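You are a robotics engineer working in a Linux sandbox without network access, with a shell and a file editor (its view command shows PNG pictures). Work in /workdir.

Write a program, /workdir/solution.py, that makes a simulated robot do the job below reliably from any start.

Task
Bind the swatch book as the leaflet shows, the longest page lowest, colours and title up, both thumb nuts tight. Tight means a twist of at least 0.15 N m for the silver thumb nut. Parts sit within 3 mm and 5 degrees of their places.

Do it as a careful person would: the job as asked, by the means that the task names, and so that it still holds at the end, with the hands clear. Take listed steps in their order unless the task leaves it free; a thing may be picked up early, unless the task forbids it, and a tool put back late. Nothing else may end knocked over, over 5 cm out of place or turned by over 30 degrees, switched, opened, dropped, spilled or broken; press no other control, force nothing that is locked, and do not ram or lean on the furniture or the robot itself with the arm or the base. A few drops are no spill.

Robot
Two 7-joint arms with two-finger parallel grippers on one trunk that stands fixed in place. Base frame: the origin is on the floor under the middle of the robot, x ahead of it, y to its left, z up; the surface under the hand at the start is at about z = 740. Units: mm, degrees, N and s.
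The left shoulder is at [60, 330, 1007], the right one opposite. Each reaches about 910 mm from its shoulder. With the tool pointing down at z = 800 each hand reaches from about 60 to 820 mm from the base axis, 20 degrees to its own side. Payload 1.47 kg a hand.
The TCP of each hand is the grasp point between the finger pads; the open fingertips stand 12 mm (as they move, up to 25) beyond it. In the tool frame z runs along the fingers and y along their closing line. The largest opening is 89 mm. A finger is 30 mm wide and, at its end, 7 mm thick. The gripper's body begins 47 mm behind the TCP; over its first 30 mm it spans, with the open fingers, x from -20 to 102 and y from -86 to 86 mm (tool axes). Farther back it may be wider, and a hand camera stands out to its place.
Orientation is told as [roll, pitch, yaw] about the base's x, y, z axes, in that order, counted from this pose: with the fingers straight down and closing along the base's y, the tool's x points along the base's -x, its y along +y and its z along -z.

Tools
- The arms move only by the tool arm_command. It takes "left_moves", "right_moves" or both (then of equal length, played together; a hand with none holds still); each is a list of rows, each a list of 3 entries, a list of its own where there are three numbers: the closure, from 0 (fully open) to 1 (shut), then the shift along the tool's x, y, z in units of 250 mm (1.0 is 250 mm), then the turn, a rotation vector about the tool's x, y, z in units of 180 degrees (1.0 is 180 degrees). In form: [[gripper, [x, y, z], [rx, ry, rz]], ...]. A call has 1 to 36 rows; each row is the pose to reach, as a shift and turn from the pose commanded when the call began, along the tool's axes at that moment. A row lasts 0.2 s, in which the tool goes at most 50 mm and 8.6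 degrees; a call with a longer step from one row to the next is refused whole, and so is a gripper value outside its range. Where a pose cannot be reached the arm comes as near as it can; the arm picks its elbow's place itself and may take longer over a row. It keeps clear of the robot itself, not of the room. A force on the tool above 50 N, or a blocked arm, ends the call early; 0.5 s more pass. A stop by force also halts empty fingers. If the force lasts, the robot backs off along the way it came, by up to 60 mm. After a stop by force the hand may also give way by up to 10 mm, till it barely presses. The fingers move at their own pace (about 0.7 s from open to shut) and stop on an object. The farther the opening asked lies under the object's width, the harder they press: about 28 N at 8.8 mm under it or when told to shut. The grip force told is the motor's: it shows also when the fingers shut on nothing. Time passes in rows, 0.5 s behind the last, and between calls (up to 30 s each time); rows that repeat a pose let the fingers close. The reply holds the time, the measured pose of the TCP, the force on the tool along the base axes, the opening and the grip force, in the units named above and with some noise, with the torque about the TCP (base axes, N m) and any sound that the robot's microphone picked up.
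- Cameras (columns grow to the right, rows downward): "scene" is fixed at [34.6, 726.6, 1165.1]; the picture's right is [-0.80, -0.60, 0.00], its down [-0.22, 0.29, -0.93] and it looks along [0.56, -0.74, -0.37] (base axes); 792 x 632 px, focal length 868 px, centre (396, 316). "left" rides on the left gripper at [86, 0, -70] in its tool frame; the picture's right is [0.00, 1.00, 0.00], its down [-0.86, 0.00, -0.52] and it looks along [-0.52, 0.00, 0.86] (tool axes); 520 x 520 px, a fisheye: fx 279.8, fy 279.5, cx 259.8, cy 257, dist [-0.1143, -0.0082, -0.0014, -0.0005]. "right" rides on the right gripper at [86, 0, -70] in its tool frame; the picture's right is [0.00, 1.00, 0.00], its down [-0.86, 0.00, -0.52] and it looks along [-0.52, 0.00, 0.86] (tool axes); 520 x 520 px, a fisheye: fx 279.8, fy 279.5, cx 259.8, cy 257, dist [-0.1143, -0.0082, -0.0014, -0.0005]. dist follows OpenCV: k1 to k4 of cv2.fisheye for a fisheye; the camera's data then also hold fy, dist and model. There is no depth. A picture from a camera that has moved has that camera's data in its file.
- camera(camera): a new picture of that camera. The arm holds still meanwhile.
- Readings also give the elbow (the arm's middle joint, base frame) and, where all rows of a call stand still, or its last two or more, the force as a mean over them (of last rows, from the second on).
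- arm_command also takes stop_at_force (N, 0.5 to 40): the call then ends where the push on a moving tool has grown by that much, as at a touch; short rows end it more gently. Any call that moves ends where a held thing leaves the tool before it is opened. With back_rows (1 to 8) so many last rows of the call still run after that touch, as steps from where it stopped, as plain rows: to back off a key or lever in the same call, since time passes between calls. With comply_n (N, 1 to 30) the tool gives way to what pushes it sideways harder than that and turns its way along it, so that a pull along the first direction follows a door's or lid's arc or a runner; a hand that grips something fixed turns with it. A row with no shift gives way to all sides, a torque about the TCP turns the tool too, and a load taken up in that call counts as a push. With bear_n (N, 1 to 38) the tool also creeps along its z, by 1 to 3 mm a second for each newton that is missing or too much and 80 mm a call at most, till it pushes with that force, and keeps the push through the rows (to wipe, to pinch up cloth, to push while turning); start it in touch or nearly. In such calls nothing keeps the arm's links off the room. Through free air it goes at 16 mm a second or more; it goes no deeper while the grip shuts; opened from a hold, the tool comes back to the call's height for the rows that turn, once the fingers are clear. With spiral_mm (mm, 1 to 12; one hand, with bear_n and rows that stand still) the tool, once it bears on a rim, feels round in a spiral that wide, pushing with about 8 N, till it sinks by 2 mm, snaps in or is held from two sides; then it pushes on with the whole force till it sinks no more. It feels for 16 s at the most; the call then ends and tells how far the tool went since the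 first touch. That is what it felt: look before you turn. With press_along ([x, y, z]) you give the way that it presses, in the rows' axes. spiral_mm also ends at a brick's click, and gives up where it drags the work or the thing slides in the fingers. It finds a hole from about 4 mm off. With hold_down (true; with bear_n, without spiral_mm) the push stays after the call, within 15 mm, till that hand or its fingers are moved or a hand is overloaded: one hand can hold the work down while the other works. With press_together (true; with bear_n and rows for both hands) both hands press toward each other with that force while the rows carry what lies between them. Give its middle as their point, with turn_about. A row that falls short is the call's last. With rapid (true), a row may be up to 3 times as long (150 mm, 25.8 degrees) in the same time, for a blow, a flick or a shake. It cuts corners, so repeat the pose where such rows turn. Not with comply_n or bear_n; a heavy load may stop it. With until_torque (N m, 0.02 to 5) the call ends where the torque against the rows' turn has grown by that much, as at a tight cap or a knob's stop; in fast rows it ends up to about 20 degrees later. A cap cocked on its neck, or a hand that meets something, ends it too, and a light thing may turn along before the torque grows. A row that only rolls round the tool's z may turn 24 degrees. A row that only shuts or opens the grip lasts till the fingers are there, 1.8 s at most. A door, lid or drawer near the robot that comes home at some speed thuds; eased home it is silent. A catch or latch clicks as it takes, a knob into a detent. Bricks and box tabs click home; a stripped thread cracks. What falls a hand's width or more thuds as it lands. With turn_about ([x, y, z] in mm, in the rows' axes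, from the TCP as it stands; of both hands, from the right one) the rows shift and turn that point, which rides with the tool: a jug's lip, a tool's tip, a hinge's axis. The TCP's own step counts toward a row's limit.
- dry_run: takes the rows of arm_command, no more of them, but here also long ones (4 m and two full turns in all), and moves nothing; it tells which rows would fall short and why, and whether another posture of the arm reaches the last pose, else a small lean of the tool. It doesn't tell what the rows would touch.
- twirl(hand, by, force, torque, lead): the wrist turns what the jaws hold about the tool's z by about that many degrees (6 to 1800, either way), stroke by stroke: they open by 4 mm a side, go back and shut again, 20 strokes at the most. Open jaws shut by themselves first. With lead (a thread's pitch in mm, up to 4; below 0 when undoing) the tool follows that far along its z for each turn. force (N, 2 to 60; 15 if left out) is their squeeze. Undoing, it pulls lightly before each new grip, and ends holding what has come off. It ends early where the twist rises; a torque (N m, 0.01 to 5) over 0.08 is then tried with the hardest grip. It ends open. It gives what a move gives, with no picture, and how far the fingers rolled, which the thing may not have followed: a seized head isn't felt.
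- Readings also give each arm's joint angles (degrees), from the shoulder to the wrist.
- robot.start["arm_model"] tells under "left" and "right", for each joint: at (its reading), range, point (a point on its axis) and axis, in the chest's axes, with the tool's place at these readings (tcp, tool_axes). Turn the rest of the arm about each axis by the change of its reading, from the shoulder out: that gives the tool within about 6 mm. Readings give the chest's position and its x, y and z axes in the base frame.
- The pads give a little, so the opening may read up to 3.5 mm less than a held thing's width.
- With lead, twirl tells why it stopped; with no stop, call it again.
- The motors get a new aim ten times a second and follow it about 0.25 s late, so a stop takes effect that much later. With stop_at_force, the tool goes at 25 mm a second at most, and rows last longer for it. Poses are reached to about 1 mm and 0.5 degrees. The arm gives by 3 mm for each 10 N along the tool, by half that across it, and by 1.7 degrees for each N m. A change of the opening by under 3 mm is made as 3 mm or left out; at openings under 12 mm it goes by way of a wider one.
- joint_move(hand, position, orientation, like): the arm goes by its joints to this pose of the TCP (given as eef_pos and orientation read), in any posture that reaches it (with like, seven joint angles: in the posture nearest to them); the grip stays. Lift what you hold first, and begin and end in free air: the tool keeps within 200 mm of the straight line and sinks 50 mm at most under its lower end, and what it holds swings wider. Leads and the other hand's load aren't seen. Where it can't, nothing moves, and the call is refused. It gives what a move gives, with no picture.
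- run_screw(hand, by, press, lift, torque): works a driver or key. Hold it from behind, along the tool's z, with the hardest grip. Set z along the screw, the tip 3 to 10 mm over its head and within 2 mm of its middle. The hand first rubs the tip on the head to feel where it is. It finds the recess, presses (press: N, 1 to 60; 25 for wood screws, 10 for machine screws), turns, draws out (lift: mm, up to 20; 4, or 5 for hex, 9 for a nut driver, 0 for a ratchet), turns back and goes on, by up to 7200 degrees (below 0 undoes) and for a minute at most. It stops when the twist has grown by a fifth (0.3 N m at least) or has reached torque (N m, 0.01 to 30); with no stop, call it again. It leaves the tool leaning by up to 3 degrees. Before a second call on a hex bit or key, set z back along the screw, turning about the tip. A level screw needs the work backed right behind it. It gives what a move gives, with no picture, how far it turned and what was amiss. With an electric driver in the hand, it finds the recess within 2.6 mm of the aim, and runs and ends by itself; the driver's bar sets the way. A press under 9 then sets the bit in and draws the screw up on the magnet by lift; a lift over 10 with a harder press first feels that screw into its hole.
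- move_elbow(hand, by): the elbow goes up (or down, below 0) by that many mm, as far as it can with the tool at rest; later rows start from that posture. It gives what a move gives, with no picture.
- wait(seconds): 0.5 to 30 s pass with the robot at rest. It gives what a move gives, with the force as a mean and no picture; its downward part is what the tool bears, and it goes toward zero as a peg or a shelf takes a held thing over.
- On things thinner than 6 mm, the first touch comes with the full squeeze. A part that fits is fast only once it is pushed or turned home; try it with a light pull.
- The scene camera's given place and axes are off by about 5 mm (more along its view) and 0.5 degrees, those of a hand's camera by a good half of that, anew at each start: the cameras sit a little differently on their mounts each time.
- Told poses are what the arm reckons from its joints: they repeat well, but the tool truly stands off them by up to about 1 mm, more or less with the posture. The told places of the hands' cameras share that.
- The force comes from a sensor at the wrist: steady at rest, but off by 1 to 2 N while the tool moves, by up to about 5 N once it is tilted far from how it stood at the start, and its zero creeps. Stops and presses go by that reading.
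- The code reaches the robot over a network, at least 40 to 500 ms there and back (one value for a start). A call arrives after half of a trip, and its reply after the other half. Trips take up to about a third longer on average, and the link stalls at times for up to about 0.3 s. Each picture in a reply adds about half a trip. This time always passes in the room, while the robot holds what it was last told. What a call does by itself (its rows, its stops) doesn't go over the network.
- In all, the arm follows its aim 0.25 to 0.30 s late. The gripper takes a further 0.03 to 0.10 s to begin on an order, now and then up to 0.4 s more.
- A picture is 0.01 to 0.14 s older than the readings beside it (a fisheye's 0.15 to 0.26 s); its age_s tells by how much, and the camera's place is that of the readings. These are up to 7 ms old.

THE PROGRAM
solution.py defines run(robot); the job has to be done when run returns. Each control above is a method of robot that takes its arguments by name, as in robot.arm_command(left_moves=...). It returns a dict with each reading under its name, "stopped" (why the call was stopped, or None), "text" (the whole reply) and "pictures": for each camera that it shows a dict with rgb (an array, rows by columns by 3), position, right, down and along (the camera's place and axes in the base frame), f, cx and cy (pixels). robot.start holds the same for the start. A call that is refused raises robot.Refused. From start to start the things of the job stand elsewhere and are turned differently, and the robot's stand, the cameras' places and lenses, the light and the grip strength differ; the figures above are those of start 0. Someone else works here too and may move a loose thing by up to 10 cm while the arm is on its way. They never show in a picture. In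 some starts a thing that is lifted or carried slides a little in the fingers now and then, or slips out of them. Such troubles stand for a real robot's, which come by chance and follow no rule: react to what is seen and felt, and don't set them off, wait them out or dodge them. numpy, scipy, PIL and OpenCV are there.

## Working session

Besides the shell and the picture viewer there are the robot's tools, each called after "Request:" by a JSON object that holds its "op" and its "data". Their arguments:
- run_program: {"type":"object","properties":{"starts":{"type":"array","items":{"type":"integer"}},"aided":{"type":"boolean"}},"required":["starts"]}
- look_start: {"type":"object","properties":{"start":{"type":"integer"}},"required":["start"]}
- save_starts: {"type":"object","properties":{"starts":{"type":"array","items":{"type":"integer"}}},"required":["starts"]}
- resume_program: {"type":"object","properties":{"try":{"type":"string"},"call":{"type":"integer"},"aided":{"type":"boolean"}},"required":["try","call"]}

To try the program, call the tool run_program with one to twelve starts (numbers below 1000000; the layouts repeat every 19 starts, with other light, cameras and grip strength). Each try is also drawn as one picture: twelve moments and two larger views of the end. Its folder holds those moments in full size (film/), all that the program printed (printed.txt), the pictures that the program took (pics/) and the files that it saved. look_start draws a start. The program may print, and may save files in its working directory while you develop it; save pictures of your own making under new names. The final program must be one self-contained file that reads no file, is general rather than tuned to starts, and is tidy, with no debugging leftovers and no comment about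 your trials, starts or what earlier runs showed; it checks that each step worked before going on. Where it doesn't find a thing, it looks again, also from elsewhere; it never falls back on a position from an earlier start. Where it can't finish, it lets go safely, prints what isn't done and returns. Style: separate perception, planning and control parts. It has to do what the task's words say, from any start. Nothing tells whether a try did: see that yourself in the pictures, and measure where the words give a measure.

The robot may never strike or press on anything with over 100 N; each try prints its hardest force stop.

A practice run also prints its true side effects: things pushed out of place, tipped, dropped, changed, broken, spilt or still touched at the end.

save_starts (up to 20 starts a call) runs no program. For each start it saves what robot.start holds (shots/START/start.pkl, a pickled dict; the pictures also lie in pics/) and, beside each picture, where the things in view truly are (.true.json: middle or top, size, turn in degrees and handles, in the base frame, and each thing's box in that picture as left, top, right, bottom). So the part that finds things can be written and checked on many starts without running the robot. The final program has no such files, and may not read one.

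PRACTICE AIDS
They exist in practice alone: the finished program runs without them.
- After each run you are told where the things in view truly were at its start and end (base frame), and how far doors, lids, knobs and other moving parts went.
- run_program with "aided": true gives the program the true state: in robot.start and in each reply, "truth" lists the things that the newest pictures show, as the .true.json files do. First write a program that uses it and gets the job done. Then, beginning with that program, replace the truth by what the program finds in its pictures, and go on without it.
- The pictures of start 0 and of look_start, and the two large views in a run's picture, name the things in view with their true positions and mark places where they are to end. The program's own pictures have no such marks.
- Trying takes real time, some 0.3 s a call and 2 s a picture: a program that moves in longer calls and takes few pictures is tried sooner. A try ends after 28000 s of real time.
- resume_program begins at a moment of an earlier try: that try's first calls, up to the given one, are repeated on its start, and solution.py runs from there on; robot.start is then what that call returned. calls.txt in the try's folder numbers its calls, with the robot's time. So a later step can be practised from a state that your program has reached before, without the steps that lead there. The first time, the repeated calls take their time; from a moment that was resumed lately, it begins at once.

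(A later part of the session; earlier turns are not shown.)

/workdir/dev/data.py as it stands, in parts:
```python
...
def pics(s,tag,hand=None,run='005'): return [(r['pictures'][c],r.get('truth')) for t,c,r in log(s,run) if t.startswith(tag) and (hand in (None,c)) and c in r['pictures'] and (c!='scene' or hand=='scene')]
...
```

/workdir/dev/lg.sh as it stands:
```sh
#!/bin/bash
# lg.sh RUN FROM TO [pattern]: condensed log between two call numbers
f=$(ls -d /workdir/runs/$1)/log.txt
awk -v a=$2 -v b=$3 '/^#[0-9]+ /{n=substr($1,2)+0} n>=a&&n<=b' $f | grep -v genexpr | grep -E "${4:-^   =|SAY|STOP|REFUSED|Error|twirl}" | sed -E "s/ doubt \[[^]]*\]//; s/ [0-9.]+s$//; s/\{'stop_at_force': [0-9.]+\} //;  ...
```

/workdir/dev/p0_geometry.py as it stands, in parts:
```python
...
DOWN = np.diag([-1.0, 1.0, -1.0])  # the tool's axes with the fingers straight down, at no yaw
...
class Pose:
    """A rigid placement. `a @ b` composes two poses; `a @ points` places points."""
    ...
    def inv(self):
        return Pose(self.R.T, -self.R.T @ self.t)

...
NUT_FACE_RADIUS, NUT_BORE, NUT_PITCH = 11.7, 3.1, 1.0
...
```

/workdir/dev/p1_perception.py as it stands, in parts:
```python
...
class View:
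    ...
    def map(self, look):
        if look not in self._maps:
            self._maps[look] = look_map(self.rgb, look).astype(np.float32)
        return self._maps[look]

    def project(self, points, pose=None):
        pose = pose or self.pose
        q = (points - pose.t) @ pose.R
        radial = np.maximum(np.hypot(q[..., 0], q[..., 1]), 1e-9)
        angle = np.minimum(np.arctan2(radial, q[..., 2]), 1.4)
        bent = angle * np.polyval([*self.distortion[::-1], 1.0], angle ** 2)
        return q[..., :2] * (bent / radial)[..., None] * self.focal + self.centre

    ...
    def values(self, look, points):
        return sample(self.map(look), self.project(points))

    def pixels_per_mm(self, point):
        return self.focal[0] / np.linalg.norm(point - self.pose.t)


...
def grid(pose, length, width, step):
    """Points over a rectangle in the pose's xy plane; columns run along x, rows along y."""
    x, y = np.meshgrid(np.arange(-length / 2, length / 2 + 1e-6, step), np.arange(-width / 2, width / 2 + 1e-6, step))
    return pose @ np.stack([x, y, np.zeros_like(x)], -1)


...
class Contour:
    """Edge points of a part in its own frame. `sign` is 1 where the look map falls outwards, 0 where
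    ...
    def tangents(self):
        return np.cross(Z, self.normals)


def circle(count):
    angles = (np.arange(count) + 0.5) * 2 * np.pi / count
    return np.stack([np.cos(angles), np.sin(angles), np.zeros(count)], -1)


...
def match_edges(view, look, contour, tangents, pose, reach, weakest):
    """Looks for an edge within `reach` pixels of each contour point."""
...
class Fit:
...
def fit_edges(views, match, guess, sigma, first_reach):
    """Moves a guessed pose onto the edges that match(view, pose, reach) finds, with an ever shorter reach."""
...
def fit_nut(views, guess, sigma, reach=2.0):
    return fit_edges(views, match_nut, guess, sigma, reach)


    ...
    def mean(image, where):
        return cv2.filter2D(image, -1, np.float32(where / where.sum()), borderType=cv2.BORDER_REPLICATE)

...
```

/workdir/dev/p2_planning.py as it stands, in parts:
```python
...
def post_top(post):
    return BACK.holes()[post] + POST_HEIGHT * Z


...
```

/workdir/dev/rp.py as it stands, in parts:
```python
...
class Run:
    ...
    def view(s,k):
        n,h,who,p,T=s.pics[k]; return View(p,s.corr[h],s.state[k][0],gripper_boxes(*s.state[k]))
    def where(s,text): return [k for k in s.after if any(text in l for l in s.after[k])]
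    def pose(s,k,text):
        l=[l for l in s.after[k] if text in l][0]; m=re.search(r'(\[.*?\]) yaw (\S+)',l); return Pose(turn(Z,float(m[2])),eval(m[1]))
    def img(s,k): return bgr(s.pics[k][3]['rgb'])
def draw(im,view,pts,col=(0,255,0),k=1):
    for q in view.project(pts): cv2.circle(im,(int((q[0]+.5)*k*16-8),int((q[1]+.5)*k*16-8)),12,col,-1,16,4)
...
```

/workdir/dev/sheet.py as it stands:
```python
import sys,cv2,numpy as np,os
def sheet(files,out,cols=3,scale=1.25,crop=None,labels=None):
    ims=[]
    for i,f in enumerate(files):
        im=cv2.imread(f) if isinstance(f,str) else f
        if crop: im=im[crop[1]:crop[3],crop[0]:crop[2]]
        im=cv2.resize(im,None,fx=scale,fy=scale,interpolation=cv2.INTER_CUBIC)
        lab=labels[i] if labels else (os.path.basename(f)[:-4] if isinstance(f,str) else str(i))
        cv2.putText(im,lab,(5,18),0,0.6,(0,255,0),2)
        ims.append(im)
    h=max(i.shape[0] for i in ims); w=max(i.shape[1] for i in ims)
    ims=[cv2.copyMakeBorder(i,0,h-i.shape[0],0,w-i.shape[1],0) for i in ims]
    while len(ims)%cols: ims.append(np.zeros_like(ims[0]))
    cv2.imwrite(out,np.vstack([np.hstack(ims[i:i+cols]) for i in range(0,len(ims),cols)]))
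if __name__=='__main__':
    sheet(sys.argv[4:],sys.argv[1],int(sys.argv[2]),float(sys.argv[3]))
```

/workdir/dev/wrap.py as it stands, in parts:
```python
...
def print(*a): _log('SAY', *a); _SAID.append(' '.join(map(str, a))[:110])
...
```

```bash
cd /workdir/dev; W=190 ./lg.sh 013_start50 470 600
```

```text
   = best_plate_fit<locate cover [577.5 135.4 769.2] yaw -78.6 tilt 0.3 out 0.89 marks 1.00 n 248
   = fit_plate<locate_book book back [558.9 130.8 753.9] yaw -78.7 tilt 0.2 out 0.78 marks 0.78 n 154 moved [1.0 -0.8 -0.1]
   = fit_nut<nut_height [588.2 85.7 781.6] yaw -78.7 tilt 0.1 out 0.32 marks 0.25 n 60 moved [-0.7 -0.0 -2.3]
   = fit_nut<nut_height [588.1 85.6 785.9] yaw -78.7 tilt 0.0 out 0.13 marks 0.30 n 60 moved [-0.8 -0.2 -1.0]
   = fit_nut<nut_height [588.5 85.7 789.4] yaw -78.7 tilt 0.0 out 0.14 marks 0.00 n 60 moved [-0.3 -0.0 -0.6]
   = nut_candidates<find_nuts [(1.41 [540.0 270.0]) (1.3 [586.0 182.0]) (0.74 [566.0 331.0]) (0.67 [421.0 417.0]) (0.65 [838.0 -215.0]) (0.65 [555.0 508.0]) (0.64 [779.0 -77.0]) (0.62 [685.0
   = best_nut_fit<examine_nut [540.3 270.3 760.7] yaw 151.1 tilt 4.9 out 1.00 marks 0.90 n 120
   = fit_nut<examine_nut [540.4 270.2 761.0] yaw 151.1 tilt 0.0 out 0.89 marks 0.95 n 120 moved [0.1 -0.0 0.3]
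   = best_nut_fit<examine_nut [540.5 270.3 760.6] yaw -3.2 tilt 4.5 out 0.96 marks 0.93 n 120
   = fit_nut<examine_nut [540.6 270.3 760.9] yaw -3.2 tilt 0.0 out 0.88 marks 1.00 n 120 moved [0.1 -0.0 0.3]
#501 t1096 l 20 feel<put_down<lay_aside<fetch_nut pos [463.6 225.3 776.9] rpy [-0.1 0.3 163.6] w 24.0 F [-0.1 -0.6 -0.8] J [17 10 -2 140 0 28 -2] STOP stopped in row 17
   = best_plate_fit<locate cover [577.4 135.5 769.2] yaw -78.5 tilt 0.5 out 0.87 marks 0.92 n 248
   = fit_plate<locate_book book back [558.8 130.6 754.0] yaw -78.8 tilt 0.0 out 0.71 marks 0.71 n 154 moved [1.1 -0.8 -0.0]
   = fit_nut<nut_height [587.9 85.5 781.7] yaw -78.8 tilt 0.0 out 0.28 marks 0.25 n 60 moved [-0.8 -0.1 -2.2]
   = fit_nut<nut_height [588.2 85.5 785.8] yaw -78.8 tilt 0.0 out 0.08 marks 0.30 n 60 moved [-0.4 -0.1 -1.1]
   = fit_nut<nut_height [588.7 85.6 789.1] yaw -78.8 tilt 0.0 out 0.10 marks 0.00 n 60 moved [0.1 0.1 -0.8]
   = best_nut_fit<examine_nut [464.0 225.2 760.6] yaw 11.1 tilt 2.9 out 0.99 marks 1.00 n 120
   = fit_nut<examine_nut [464.1 225.3 760.5] yaw 11.1 tilt 0.0 out 1.00 marks 0.93 n 120 moved [0.0 0.0 -0.1]
#523 t1144 r 18 feel<gauge_nut<start_nut pos [582.3 118.2 798.5] rpy [-0.1 -0.2 85.7] w 23.1 F [-0.9 0.0 0.6] J [48 56 -14 61 13 63 129] STOP stopped in row 17
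   = fit_held_nut<fit_load [582.0 117.2 784.5] yaw 85.7 tilt 4.2 out 0.63 marks 1.00 n 50 held [1.1 0.3 14.0]
   = fit_held_nut<fit_load [589.2 87.1 806.0] yaw 83.5 tilt 4.0 out 0.74 marks 1.00 n 48 held [1.1 0.1 14.0]
   = fit_plate<sight_load book back [558.8 130.5 754.2] yaw -78.7 tilt 0.0 out 0.98 marks 0.98 n 172 moved [-0.0 -0.1 -0.3]
#534 t1156 r 10 feel<start_nut pos [589.2 88.0 807.2] rpy [0.2 0.3 83.0] w 23.1 F [-1.2 -0.4 1.0] J [47 52 -15 66 13 62 129] STOP stopped in row 5
   = fit_held_nut<fit_load [588.6 86.0 793.0] yaw 83.0 tilt 4.6 out 0.65 marks 1.00 n 50 held [1.0 0.4 14.0]
#540 t1166 l 17 feel<hold_book<start_nut pos [526.4 190.0 786.1] rpy [31.9 0.5 -168.6] w 0.0 F [-0.6 -0.6 -0.9] J [10 18 -2 130 61 35 -32] STOP stopped in row 14
#547 t1181 r 18 feel<gauge_nut<start_nut pos [583.1 119.7 798.5] rpy [-0.3 -0.1 85.7] w 23.1 F [-0.4 0.0 0.6] J [48 56 -14 60 12 64 129] STOP stopped in row 18
   = fit_held_nut<fit_load [582.8 118.4 784.5] yaw 85.7 tilt 4.1 out 0.69 marks 1.00 n 48 held [1.4 0.2 14.0]
   = fit_held_nut<fit_load [588.3 86.4 805.6] yaw 83.3 tilt 4.3 out 0.71 marks 1.00 n 48 held [1.3 0.2 14.0]
   = fit_plate<sight_load book back [559.8 130.4 754.0] yaw -79.0 tilt 0.1 out 0.98 marks 0.98 n 173 moved [1.0 -0.1 -0.5]
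#555 t1190 r 10 feel<start_nut pos [590.3 87.9 807.4] rpy [0.2 -0.1 82.8] w 23.1 F [-1.1 0.0 0.4] J [47 52 -14 67 13 62 129] STOP stopped in row 6
   = fit_held_nut<fit_load [589.8 86.4 793.4] yaw 82.8 tilt 4.8 out 0.70 marks 1.00 n 48 held [1.5 0.2 14.0]
#561 t1203 l 17 feel<hold_book<start_nut pos [527.7 188.9 786.0] rpy [32.3 0.0 -169.0] w 0.0 F [-0.9 0.1 -0.1] J [8 18 0 129 60 35 -32] STOP stopped in row 15
#569 t1218 r 18 feel<gauge_nut<start_nut pos [583.5 118.9 798.4] rpy [-0.2 0.0 85.8] w 23.1 F [-1.2 -0.1 0.8] J [48 56 -13 60 12 64 129] STOP stopped in row 15
   = fit_held_nut<fit_load [583.4 117.8 784.5] yaw 85.8 tilt 4.3 out 0.65 marks 1.00 n 50 held [1.1 0.3 13.9]
   = fit_held_nut<fit_load [589.3 86.3 805.8] yaw 83.1 tilt 4.6 out 0.73 marks 1.00 n 48 held [1.3 0.2 13.9]
   = fit_plate<sight_load book back [560.7 130.4 754.0] yaw -79.2 tilt 0.1 out 0.99 marks 0.99 n 172 moved [0.9 0.1 -0.5]
#578 t1228 r 10 feel<start_nut pos [591.3 86.6 807.2] rpy [-0.2 0.1 83.1] w 23.1 F [-0.6 0.2 0.7] J [47 52 -14 67 13 62 128] STOP stopped in row 6
   = fit_held_nut<fit_load [591.0 85.5 793.4] yaw 83.1 tilt 4.9 out 0.71 marks 1.00 n 48 held [1.1 0.2 13.9]
#584 t1238 l 17 feel<hold_book<start_nut pos [529.0 190.6 786.3] rpy [32.0 -0.1 -169.3] w 0.0 F [-0.2 -0.7 -0.9] J [7 19 1 129 58 35 -31] STOP stopped in row 13
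#591 t1253 r 18 feel<gauge_nut<start_nut pos [585.5 119.6 798.4] rpy [0.3 0.0 85.4] w 23.1 F [-1.2 0.1 0.7] J [47 57 -13 58 12 65 129] STOP stopped in row 17
   = fit_held_nut<fit_load [585.1 118.8 784.5] yaw 85.4 tilt 4.3 out 0.67 marks 1.00 n 50 held [0.8 0.3 13.9]
   = fit_held_nut<fit_load [590.7 86.1 805.6] yaw 83.2 tilt 4.5 out 0.82 marks 1.00 n 48 held [1.0 0.2 14.0]
   = fit_plate<sight_load book back [561.8 130.3 754.0] yaw -79.4 tilt 0.1 out 0.97 marks 0.97 n 172 moved [1.1 -0.1 -0.4]
#599 t1262 r 10 feel<start_nut pos [591.6 88.3 807.3] rpy [0.0 0.1 83.2] w 23.1 F [-0.8 0.1 0.6] J [47 52 -14 66 12 62 128] STOP stopped in row 6
```

```bash
cd /workdir/dev; cat > a.py <<'E'
from rp import *
r=Run('013_start50')
ks=[k for k in r.after if 'examine_nut' in r.pics[k][2]]
print([(k,r.pics[k][0]) for k in ks])
hs=r.where('fit_held_nut'); print([(k,r.pics[k][0]) for k in hs])
ims=[]
for k in hs[:6]:
    v=r.view(k); p=r.pose(k,'fit_held_nut')
    c=v.project(p.t); im=cv2.resize(r.img(k),None,fx=4,fy=4,interpolation=cv2.INTER_CUBIC)
    ims.append(cv2.getRectSubPix(im,(520,520),tuple(map(float,c*4))))
sheet(ims,"/workdir/v/a.png",3,1)
E
python a.py; cat /workdir/runs/013_start50/printed.txt | tail -30; ls /workdir/runs/013_start50
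```

```text
[(41, 210), (42, 213), (43, 217), (44, 221), (45, 224), (46, 228), (47, 231), (48, 234), (49, 238), (52, 248), (53, 251), (54, 255), (55, 258), (56, 261), (57, 265), (58, 269), (59, 272), (60, 276), (63, 288), (64, 291), (65, 295), (66, 298), (67, 301), (68, 305), (69, 309), (70, 312), (71, 316), (72, 319), (73, 322), (74, 326), (76, 345), (77, 348), (83, 433), (84, 436), (86, 455), (87, 458), (91, 481), (92, 484), (93, 487), (94, 490), (96, 510), (97, 513)]
[(78, 364), (79, 368), (80, 372), (98, 525), (99, 529), (100, 536), (101, 549), (102, 553), (103, 557), (104, 571), (105, 575), (106, 580), (107, 593), (108, 597), (109, 601), (110, 614), (111, 618), (112, 622), (113, 635), (114, 639), (115, 644)]
CAP
right thumb nut: the thumb nut isn't in the fingers | While recovering: it found no way there; nothing moved | right thumb nut: the nut doesn't go over the post | While recovering: the right arm fell short [680 calls, 1406.2 s, real 3311]
calls.txt
film
film.png
log.txt
pics
pics.pkl
printed.txt
solution.py
```

View /workdir/v/a.png

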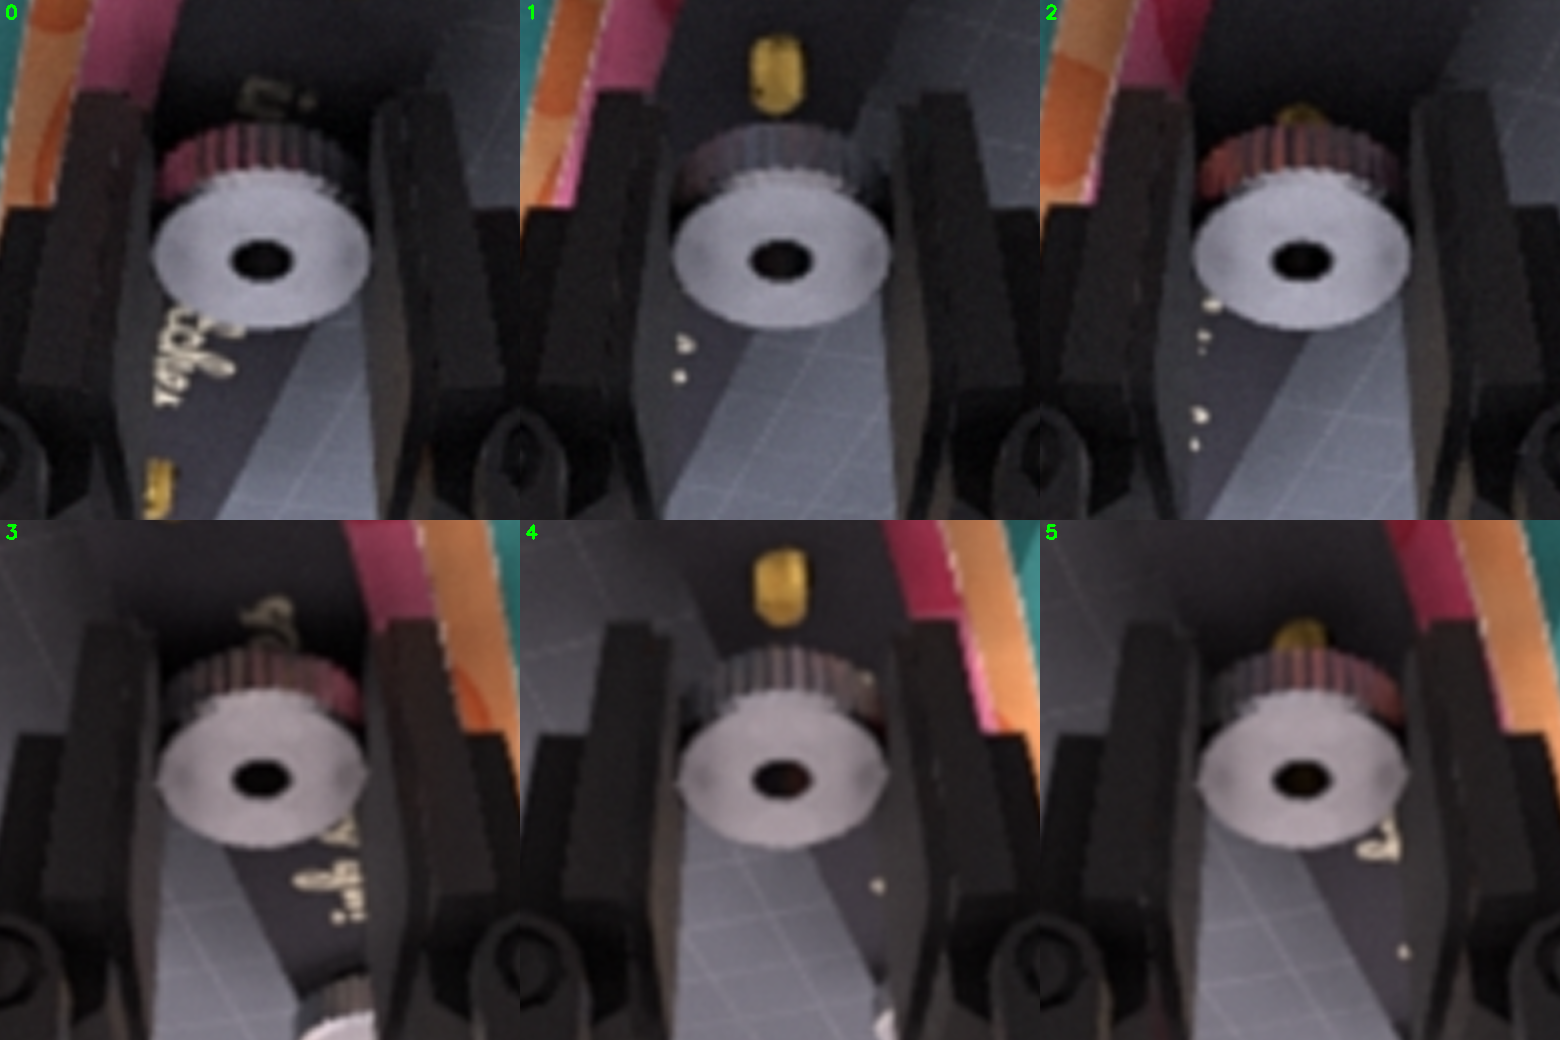

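```bash
cd /workdir/dev; cat > a.py <<'E'
from rp import *
ims=[]
for name in ('013_start50','013_start51','013_start54'):
    r=Run(name)
    hs=[k for k in r.where('fit_held_nut') if any('sight_load' in l for l in r.after[k])]
    for k in hs[:2]:
        v=r.view(k); p=r.pose(k,'fit_held_nut'); b=r.pose(k,'sight_load')
        K=5
        im=cv2.resize(r.img(k),None,fx=K,fy=K,interpolation=cv2.INTER_CUBIC)
        face=Pose(v.tool.R@DOWN,p.t)
        sq,ti=(fit_nut([v],face,(3,3,0.05,0.1,t,0.1),3) for t in (0.1,8))
        fr=fit_nut([v],face,(3,3,5,0.1,8,0.1),3)
        print(name,k,'w',r.state[k][1],'sq',v.tool.inv()@sq.pose.t,round(sq.outline,2),'ti',v.tool.inv()@ti.pose.t,round(ti.outline,2),(v.tool.R.T@ti.pose.R[:,2]),'free',v.tool.inv()@fr.pose.t,round(fr.outline,2),(v.tool.R.T@fr.pose.R[:,2]))
        draw(im,v,sq.pose@np.vstack([circle(40)*NUT_FACE_RADIUS,circle(10)*NUT_BORE]),(0,255,0),K)
        for post in (0,1):
            draw(im,v,b@(post_top(post)+circle(12)*2.4),(0,0,255),K)
            draw(im,v,b@(post_top(post)-9*Z+circle(12)*3),(255,0,0),K)
        c=v.project(p.t)-(0,15)
        ims.append(cv2.getRectSubPix(im,(440,520),tuple(map(float,c*K))))
sheet(ims,"/workdir/v/a.png",3,1)
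E
python a.py; grep -h fit_camera /workdir/runs/013_start50/log.txt
```

```text
013_start50 79 w 23.7 sq [-1.03 -0.11 14.81] 0.83 ti [-1.07 -0.08 14.8 ] 1.0 [-0.05  0.   -1.  ] free [-3.07 -0.07 16.73] 1.0 [-0.02  0.   -1.  ]
013_start50 99 w 23.1 sq [ 1.51  0.13 14.  ] 0.36 ti [ 1.12  0.13 14.  ] 0.74 [-0.07 -0.   -1.  ] free [-2.87  0.28 17.98] 0.87 [-0.01 -0.   -1.  ]
013_start51 46 w 23.2 sq [ 0.82 -0.07 14.  ] 0.46 ti [ 0.55 -0.09 14.  ] 0.88 [-0.05  0.   -1.  ] free [-1.64  0.01 16.17] 0.87 [-0.02  0.   -1.  ]
013_start51 60 w 23.5 sq [-1.4  -0.15 15.41] 0.7 ti [-1.47 -0.09 15.4 ] 0.87 [-0.05  0.   -1.  ] free [-3.84 -0.09 17.83] 0.91 [-0.01 -0.   -1.  ]
013_start54 42 w 23.8 sq [-0.06 -0.13 16.  ] 0.4 ti [-0.33 -0.12 16.  ] 0.79 [-0.05  0.   -1.  ] free [-2.78 -0.13 18.63] 0.86 [-0.01  0.   -1.  ]
013_start54 52 w 23.8 sq [ 0.25 -0.03 15.91] 0.62 ti [ 0.16 -0.   15.9 ] 0.91 [-0.05  0.   -1.  ] free [-2.95 -0.   19.23] 1.0 [-0.01 -0.   -1.  ]
   = fit_camera_mount<calibrate [-0.4, -0.9, 5.4] [-0.21, 0.39, -0.22] [493.5, 319.9, 762.1] yaw -80.8 tilt 0.4 1.00 0.2s
   = fit_camera_mount<calibrate [-2.3, -1.1, 1.7] [-0.03, -0.12, 0.27] [506.5, -85.0, 761.5] yaw -81.8 tilt 0.5 0.98 0.2s
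```

View /workdir/v/a.png

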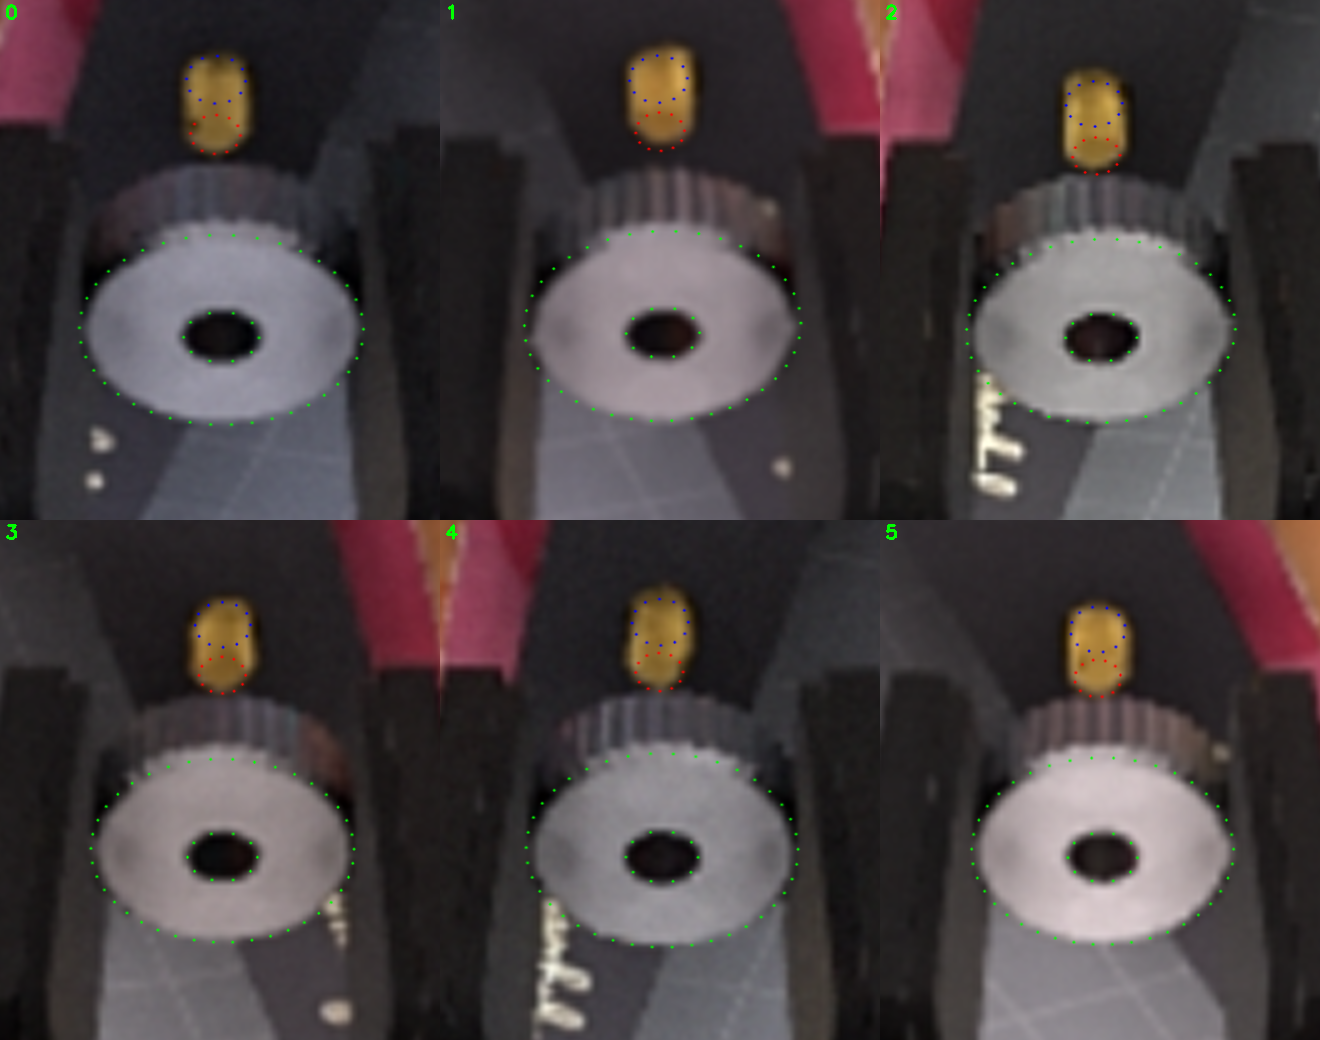

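```bash
cd /workdir/dev; cat > a.py <<'E'
from rp import *
r=Run('013_start50')
ims=[]
for k,kk in ((76,77),(77,77),(83,84),(84,84),(86,87),(87,87),(91,92),(92,92),(96,97),(97,97),(72,74),(74,74)):
    v=r.view(k)
    try: p=r.pose(kk,'best_nut_fit')
    except Exception as e: print(k,r.after[kk]); continue
    K=5
    c=v.project(p.t); im=cv2.resize(r.img(k),None,fx=K,fy=K,interpolation=cv2.INTER_CUBIC)
    ims.append(cv2.getRectSubPix(im,(330,330),tuple(map(float,c*K))))
sheet(ims,"/workdir/v/a.png",4,1)
E
python a.py;  W=190 ./lg.sh 013_start50 318 470 '^   = (best_nut|nut_cand|fit_held)|SAY|STOP|REFUSED|set_jaws<take'
```

```text
   = best_nut_fit<examine_nut [389.4 108.2 755.6] yaw -177.7 tilt 55.6 out 0.77 marks 1.00 n 120
   = best_nut_fit<examine_nut [389.4 108.2 755.6] yaw -177.7 tilt 55.6 out 0.77 marks 1.00 n 120
#327 t597 l 1 set_jaws<take<pick<fetch_nut pos [389.8 108.7 835.4] rpy [0.4 -0.1 -164.2] w 40.5 F [0.1 -0.9 -0.7] J [46 -1 -12 142 0 38 49]
#333 t611 l 1 set_jaws<take<pick<fetch_nut pos [395.6 109.3 774.3] rpy [0.1 0.0 9.9] w 23.1 F [-0.5 -1.3 -0.6] J [46 9 -12 143 4 27 -139]
#337 t624 l 20 feel<put_down<lay_aside<fetch_nut pos [433.5 125.3 777.6] rpy [0.4 30.2 145.2] w 23.1 F [-0.7 -0.7 0.0] J [54 12 -18 140 132 3 -128] STOP stopped in row 15
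   = best_nut_fit<examine_nut [440.6 119.9 760.3] yaw 122.9 tilt 4.6 out 1.00 marks 0.88 n 120
#349 t642 l 1 set_jaws<take<pick<fetch_nut pos [445.8 116.4 842.2] rpy [0.1 -0.1 11.1] w 40.5 F [-0.6 -1.0 -0.3] J [41 5 -12 133 1 41 -141]
#358 t657 l 1 set_jaws<take<pick<fetch_nut pos [440.9 120.0 776.6] rpy [-0.3 0.0 74.9] w 23.7 F [-0.4 -0.9 -0.8] J [48 14 -18 136 8 30 -82]
#362 t670 l 18 feel<gauge_nut<start_nut pos [574.4 150.5 798.3] rpy [-0.1 0.0 -64.2] w 23.7 F [-0.3 -1.1 -0.1] J [61 37 -47 108 36 50 111] STOP stopped in row 17
   = fit_held_nut<fit_load [574.3 150.0 783.5] yaw -64.2 tilt 0.1 out 0.57 marks 1.00 n 50 held [-0.4 -0.3 14.8]
   = fit_held_nut<fit_load [568.8 182.0 805.5] yaw -61.2 tilt 0.3 out 0.83 marks 1.00 n 50 held [-0.9 -0.1 14.8]
#370 t680 l 10 feel<start_nut pos [567.4 182.9 804.3] rpy [0.1 0.1 -61.2] w 23.7 F [-0.8 -0.8 -0.4] J [61 35 -50 112 35 49 111] STOP stopped in row 9
   = fit_held_nut<fit_load [567.8 182.2 789.5] yaw -61.2 tilt 0.2 out 0.63 marks 1.00 n 50 held [-0.8 -0.1 14.8]
#381 t703 r 17 feel<hold_book<start_nut pos [550.5 61.6 785.4] rpy [-32.0 0.3 -168.9] w 0.0 F [-0.6 -0.2 1.9] J [25 38 6 98 43 39 -13] STOP stopped in row 15
#415 t913 l twirl run_down pos [566.8 182.4 799.4] rpy [0.1 0.2 -137.2] w 36.9 F [-0.4 -1.1 -0.9] J [20 24 -4 114 2 40 57]  STOP the twist at the wrist rose to the torque asked for rolled 86
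#417 t928 l twirl run_down pos [569.2 181.0 799.1] rpy [0.2 0.1 -81.2] w 36.9 F [-0.3 -0.9 -0.8] J [30 25 -14 114 9 41 108]  STOP the twist at the wrist rose to the torque asked for rolled 1
   = best_nut_fit<examine_nut [644.4 366.6 760.7] yaw -148.3 tilt 5.4 out 0.99 marks 1.00 n 120
#437 t969 l 1 set_jaws<take<pick<fetch_nut pos [646.8 370.3 841.8] rpy [0.1 -0.2 44.2] w 40.5 F [-1.0 -1.2 -0.7] J [-18 31 16 97 -11 53 -132]
#442 t978 l 1 set_jaws<take<pick<fetch_nut pos [644.2 366.0 776.7] rpy [-0.2 -0.5 29.9] w 23.7 F [-0.2 -0.8 -0.7] J [-19 37 18 99 -15 44 -143]
#446 t990 l 20 feel<put_down<lay_aside<fetch_nut pos [463.8 225.8 776.6] rpy [-0.3 -0.4 158.4] w 23.7 F [-0.8 -0.8 -0.9] J [4 11 9 139 -4 29 -3] STOP stopped in row 17
   = best_nut_fit<examine_nut [463.5 225.9 760.6] yaw -121.3 tilt 4.5 out 0.90 marks 1.00 n 120
#459 t1015 r 1 set_jaws<take<pick<fetch_nut pos [463.3 225.1 842.9] rpy [-0.1 0.3 13.8] w 39.6 F [-0.4 -0.3 0.3] J [38 55 28 58 -24 71 -129]
#465 t1027 r 1 set_jaws<take<pick<fetch_nut pos [463.2 226.5 776.5] rpy [-0.1 0.0 -59.8] w 13.5 F [-0.6 0.2 0.1] J [44 58 16 61 -15 62 -59]
SAY To tighten the right thumb nut: the thumb nut isn't in the fingers
REFUSED joint_move it found no way there; nothing moved straighten<recover
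SAY While recovering: it found no way there; nothing moved
```

View /workdir/v/a.png

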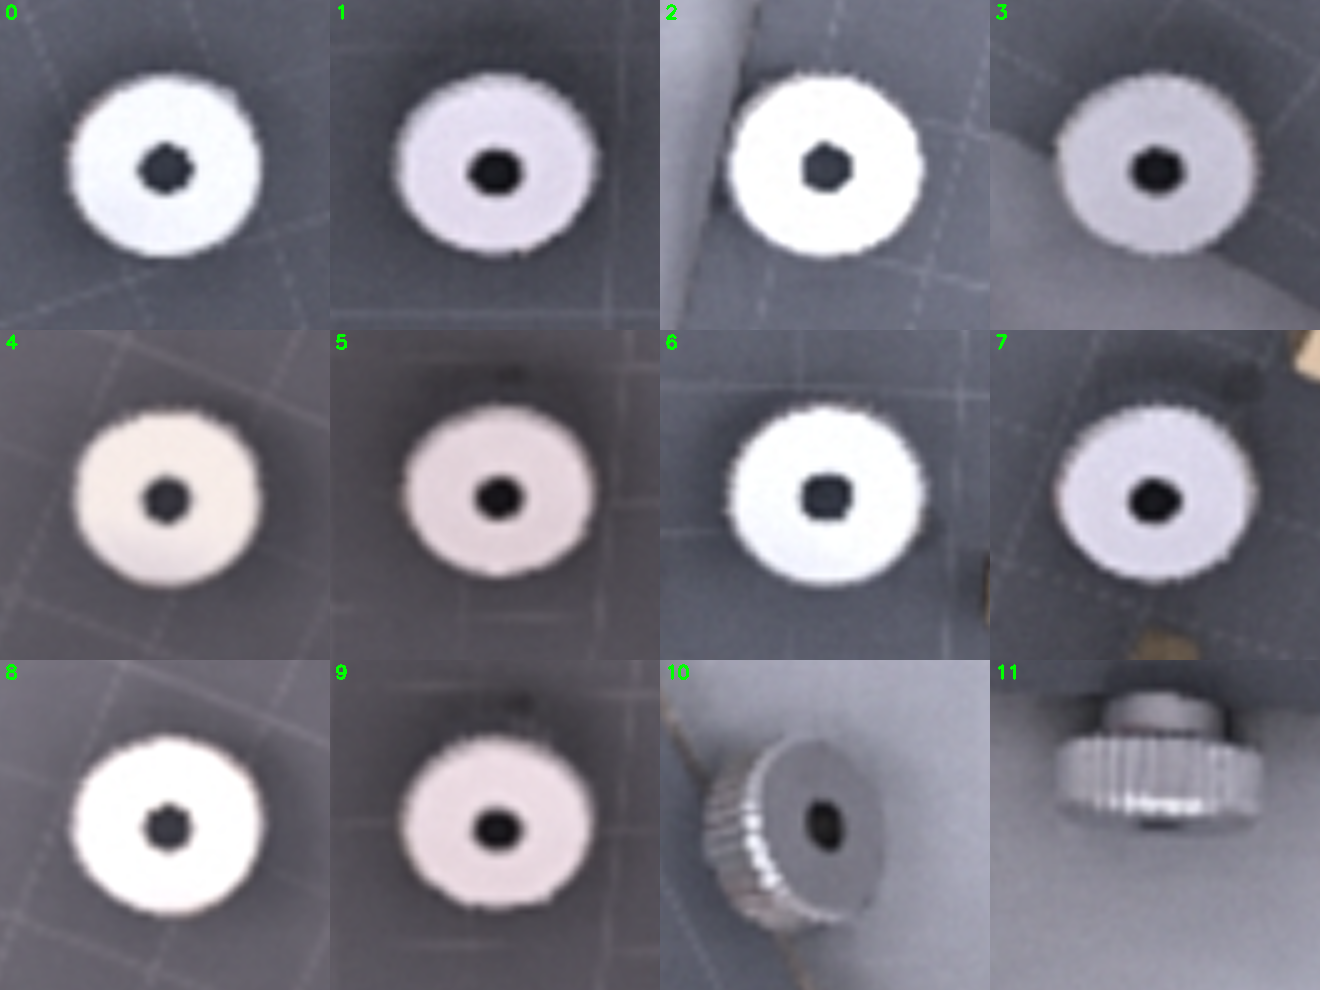

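```bash
cd /workdir/dev; cat > a.py <<'E'
from rp import *
def match_bore(view,pose,reach):
    b=circle(20); c=Contour(NUT_BORE*b,-b,np.ones(20),np.ones(20,int))
    return [match_edges(view,'light',c,c.tangents(),pose,max(reach*view.pixels_per_mm(pose.t),2.0),4.0)]
ims=[];D=[]
for d in sorted(glob.glob('/workdir/runs/013_*')):
    r=Run(d.split('/')[-1])
    hs=[k for k in r.where('fit_held_nut') if any('sight_load' in l for l in r.after[k])]
    for k in hs[:2]:
        v=r.view(k); p=r.pose(k,'fit_held_nut'); b=r.pose(k,'sight_load')
        face=Pose(v.tool.R@DOWN,p.t)
        sq=fit_nut([v],face,(3,3,0.05,0.1,.1,0.1),3)
        bo=fit_edges([v],match_bore,face,(3,3,.05,.1,.1,.1),2)
        top=v.values('light',grid(bo.pose,34,34,0.1))
        prof=top[165:176].mean(0); g=gaussian_filter1d(prof,2,order=1); xs=(np.arange(341)-170)/10
        far=xs[260+np.argmin(g[260:310])]; near=xs[30+np.argmax(g[30:75])]
        prof=top[:,165:176].mean(1); g=gaussian_filter1d(prof,2,order=1)
        a,c=xs[260+np.argmin(g[260:310])],xs[30+np.argmax(g[30:75])]
        v2=r.view(k+1); post=0 if r.pics[k][1]=='left' else 1
        foot=(v.tool.inv()@bo.pose.t)+14*Z
        print(d[-2:],r.pics[k][1][0],'w',r.state[k][1],'bore',v.tool.inv()@bo.pose.t,'sq-bore',(v.tool.inv()@sq.pose.t-v.tool.inv()@bo.pose.t)[:2],'far,near',far,near,'sides',a,c,'post-foot',v2.tool.inv()@(b@post_top(post))-foot)
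        if len(ims)<8: ims.append(cv2.cvtColor(np.uint8(np.clip(top,0,255)),cv2.COLOR_GRAY2BGR))
sheet(ims,"/workdir/v/a.png",4,1)
E
python a.py
```

```text
38 l w 23.2 bore [-0.09 -0.12 14.1 ] sq-bore [ 0.11 -0.02] far,near 10.7 -12.7 sides 10.8 -11.1 post-foot [ 0.25 -0.11 -3.4 ]
38 r w 23.6 bore [ 0.13 -0.22 15.  ] sq-bore [ 0.07 -0.04] far,near 10.9 -13.2 sides 11.0 -10.9 post-foot [-0.06  0.   -2.7 ]
40 l w 23.5 bore [-0.84 -0.03 14.5 ] sq-bore [-0.03 -0.07] far,near 11.1 -13.1 sides 11.2 -11.0 post-foot [ 0.43 -0.47 -3.1 ]
40 r w 23.5 bore [-0.84 -0.43 17.3 ] sq-bore [-0.12 -0.05] far,near 11.1 -13.0 sides 10.8 -10.9 post-foot [-0.57  0.11 -3.  ]
41 l w 24.0 bore [-1.21 -0.21 15.7 ] sq-bore [-0.06 -0.11] far,near 11.0 -12.9 sides 11.1 -11.0 post-foot [-0.46 -0.03 -3.3 ]
41 r w 24.0 bore [ 1.25  0.   15.09] sq-bore [0.11 0.03] far,near 11.1 -13.0 sides 11.0 -10.7 post-foot [-0.38  0.06 -2.79]
42 l w 23.9 bore [ 1.05  0.01 14.51] sq-bore [ 0.2  -0.03] far,near 11.3 -12.8 sides 10.9 -10.9 post-foot [ 0.91 -0.08 -1.01]
42 l w 23.2 bore [ 1.1  -0.09 14.7 ] sq-bore [-0.11 -0.01] far,near 11.9 -13.4 sides 10.8 -11.0 post-foot [ 0.6  -0.26 -3.4 ]
43 l w 23.2 bore [ 0.01  0.34 15.1 ] sq-bore [-0.03 -0.02] far,near 11.5 -13.1 sides 11.0 -11.1 post-foot [ 0.45  0.19 -2.9 ]
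43 r w 24.0 bore [-0.75 -0.5  14.7 ] sq-bore [-0.12 -0.06] far,near 11.1 -13.2 sides 10.9 -11.0 post-foot [-0.01  0.4  -3.8 ]
44 l w 23.0 bore [ 0.5  -0.09 14.8 ] sq-bore [0.2  0.01] far,near 10.9 -13.0 sides 11.2 -10.8 post-foot [ 0.35 -0.64 -3.7 ]
44 r w 24.1 bore [-0.77 -0.15 16.2 ] sq-bore [ 0.08 -0.01] far,near 10.9 -12.6 sides 11.1 -11.1 post-foot [-0.04 -0.05 -3.4 ]
46 l w 23.7 bore [ 0.38  0.12 15.6 ] sq-bore [ 0.04 -0.  ] far,near 10.9 -13.1 sides 11.0 -10.7 post-foot [-0.35  0.1  -3.3 ]
46 r w 23.7 bore [-0.08  0.35 15.9 ] sq-bore [0.2  0.04] far,near 11.2 -13.2 sides 10.9 -10.8 post-foot [-0.38 -0.09 -3.4 ]
47 l w 23.9 bore [ 0.01  0.06 14.7 ] sq-bore [ 0.   -0.02] far,near 11.1 -13.2 sides 11.0 -10.9 post-foot [ 0.01  0.1  -3.2 ]
47 r w 23.5 bore [ 0.04 -0.02 13.4 ] sq-bore [-0.05 -0.05] far,near 11.0 -13.2 sides 10.9 -10.9 post-foot [ 0.24 -0.31 -3.4 ]
49 l w 23.9 bore [-0.19  0.2  15.7 ] sq-bore [0.1  0.04] far,near 11.1 -13.1 sides 11.0 -10.9 post-foot [ 0.62 -0.05 -3.5 ]
49 r w 23.7 bore [ 0.18  0.06 14.5 ] sq-bore [ 0.18 -0.04] far,near 11.2 -13.0 sides 10.9 -11.0 post-foot [-0.14 -0.23 -3.2 ]
50 l w 23.7 bore [-0.95 -0.07 14.8 ] sq-bore [-0.09 -0.05] far,near 10.9 -13.0 sides 11.0 -11.0 post-foot [-0.02  0.07 -3.3 ]
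50 r w 23.1 bore [ 1.25  0.13 14.  ] sq-bore [0.26 0.  ] far,near 11.3 -12.8 sides 11.2 -10.9 post-foot [ 0.15 -0.02 -0.19]
51 l w 23.2 bore [ 0.69 -0.07 14.  ] sq-bore [0.13 0.  ] far,near 11.5 -12.7 sides 11.1 -10.9 post-foot [ 0.41 -0.58 -3.3 ]
51 r w 23.5 bore [-1.37 -0.11 15.4 ] sq-bore [-0.03 -0.04] far,near 11.2 -13.3 sides 11.0 -11.0 post-foot [ 0.37 -0.39 -3.1 ]
54 l w 23.8 bore [-0.17 -0.1  16.  ] sq-bore [ 0.11 -0.03] far,near 11.1 -12.9 sides 11.0 -10.9 post-foot [ 0.14 -0.28 -3.5 ]
54 r w 23.8 bore [ 0.25 -0.02 15.9 ] sq-bore [ 0.   -0.01] far,near 11.1 -13.0 sides 11.3 -10.9 post-foot [-0.29 -0.36 -3.  ]
```

```bash
cd /workdir/dev; for rg in "528 535" "553 556" "575 579" "597 600" "618 621" "639 643"; do W=150 ./lg.sh 013_start50 $rg '^#[0-9]+ t|sight_load' | sed -E 's/ w [0-9.]+ F/ F/; s/ J \[.*\]//'; done; grep -n "^53[0-5]" /workdir/runs/013_start50/calls.txt | cut -c1-400
```

```text
#528 t1149 r 1 look<look_from<start_nut pos [589.4 88.1 820.0] rpy [0.1 -0.2 83.5] F [-1.1 0.2 0.0]
   = fit_plate<sight_load book back [558.8 130.5 754.2] yaw -78.7 tilt 0.0 out 0.98 marks 0.98 n 172 moved [-0.0 -0.1 -0.3]
#530 t1151 r 1 move<start_nut pos [589.1 88.2 810.9] rpy [0.1 0.3 83.0] F [-1.0 0.2 0.5]
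#531 t1152 r 1 settle<start_nut pos [588.5 86.6 810.2] rpy [0.2 0.3 83.0] F [-1.2 -0.4 -0.1]
#532 t1153 r 1 settle<start_nut pos [589.0 88.0 808.9] rpy [0.2 0.3 83.0] F [-1.1 0.0 0.7]
#533 t1154 r 1 settle<start_nut pos [589.0 87.6 810.1] rpy [0.2 0.3 83.0] F [-0.9 -0.4 0.1]
#534 t1156 r 10 feel<start_nut pos [589.2 88.0 807.2] rpy [0.2 0.3 83.0] F [-1.2 -0.4 1.0] STOP stopped in row 5
#535 t1157 r 1 look<start_nut pos [589.1 87.0 807.0] rpy [0.2 0.3 83.0] F [-1.0 -0.1 0.3]
   = fit_plate<sight_load book back [559.8 130.4 754.0] yaw -79.0 tilt 0.1 out 0.98 marks 0.98 n 173 moved [1.0 -0.1 -0.5]
#554 t1188 r 1 move<start_nut pos [590.4 87.9 810.5] rpy [0.1 -0.1 82.8] F [-1.1 -0.2 0.5]
#555 t1190 r 10 feel<start_nut pos [590.3 87.9 807.4] rpy [0.2 -0.1 82.8] F [-1.1 0.0 0.4] STOP stopped in row 6
#556 t1192 r 1 look<start_nut pos [590.3 87.9 807.4] rpy [0.2 -0.1 82.8] F [-1.1 -0.1 0.2]
   = fit_plate<sight_load book back [560.7 130.4 754.0] yaw -79.2 tilt 0.1 out 0.99 marks 0.99 n 172 moved [0.9 0.1 -0.5]
#576 t1225 r 1 move<start_nut pos [589.9 85.8 809.7] rpy [-0.2 0.1 83.1] F [-1.2 0.1 0.1]
#577 t1226 r 1 settle<start_nut pos [591.0 86.6 809.7] rpy [-0.2 0.1 83.1] F [-1.2 -0.3 0.4]
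#578 t1228 r 10 feel<start_nut pos [591.3 86.6 807.2] rpy [-0.2 0.1 83.1] F [-0.6 0.2 0.7] STOP stopped in row 6
#579 t1229 r 1 look<start_nut pos [591.3 86.6 807.3] rpy [-0.2 0.1 83.1] F [-0.9 0.1 0.6]
   = fit_plate<sight_load book back [561.8 130.3 754.0] yaw -79.4 tilt 0.1 out 0.97 marks 0.97 n 172 moved [1.1 -0.1 -0.4]
#598 t1260 r 1 move<start_nut pos [591.4 88.3 810.3] rpy [-0.1 0.0 83.2] F [-0.7 0.0 0.3]
#599 t1262 r 10 feel<start_nut pos [591.6 88.3 807.3] rpy [0.0 0.1 83.2] F [-0.8 0.1 0.6] STOP stopped in row 6
#600 t1263 r 1 look<start_nut pos [591.6 88.3 807.3] rpy [0.0 0.1 83.2] F [-0.8 0.0 0.3]
   = fit_plate<sight_load book back [562.7 129.7 754.1] yaw -79.6 tilt 0.1 out 0.98 marks 0.98 n 174 moved [0.9 -0.6 -0.4]
#619 t1295 r 1 move<start_nut pos [590.8 87.2 809.8] rpy [0.0 -0.2 83.1] F [-1.2 0.1 0.1]
#620 t1297 r 10 feel<start_nut pos [590.6 86.9 807.2] rpy [0.0 -0.1 83.1] F [-1.0 0.2 1.2] STOP stopped in row 6
#621 t1298 r 1 look<start_nut pos [590.6 86.9 807.2] rpy [0.0 -0.1 83.1] F [-1.2 0.0 0.9]
   = fit_plate<sight_load book back [563.9 129.6 754.2] yaw -79.9 tilt 0.0 out 0.99 marks 0.99 n 173 moved [1.3 -0.2 -0.2]
#640 t1329 r 2 move<start_nut pos [595.3 86.1 810.4] rpy [-0.1 -0.1 82.8] F [-1.2 0.2 0.2]
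#641 t1330 r 1 settle<start_nut pos [595.1 86.2 810.5] rpy [-0.1 0.0 82.8] F [-1.3 0.1 0.2]
#642 t1333 r 10 feel<start_nut pos [594.6 86.6 807.1] rpy [-0.1 0.0 82.8] F [-1.4 -0.4 1.0] STOP stopped in row 7
#643 t1334 r 1 look<start_nut pos [594.2 85.5 807.2] rpy [-0.1 0.0 82.8] F [-1.0 -0.1 0.0]
530:530 1151.2 s arm_command
531:531 1152.2 s arm_command
532:532 1153.3 s arm_command
533:533 1154.4 s arm_command
534:534 1156.4 s arm_command
535:535 1157.4 s arm_command
```

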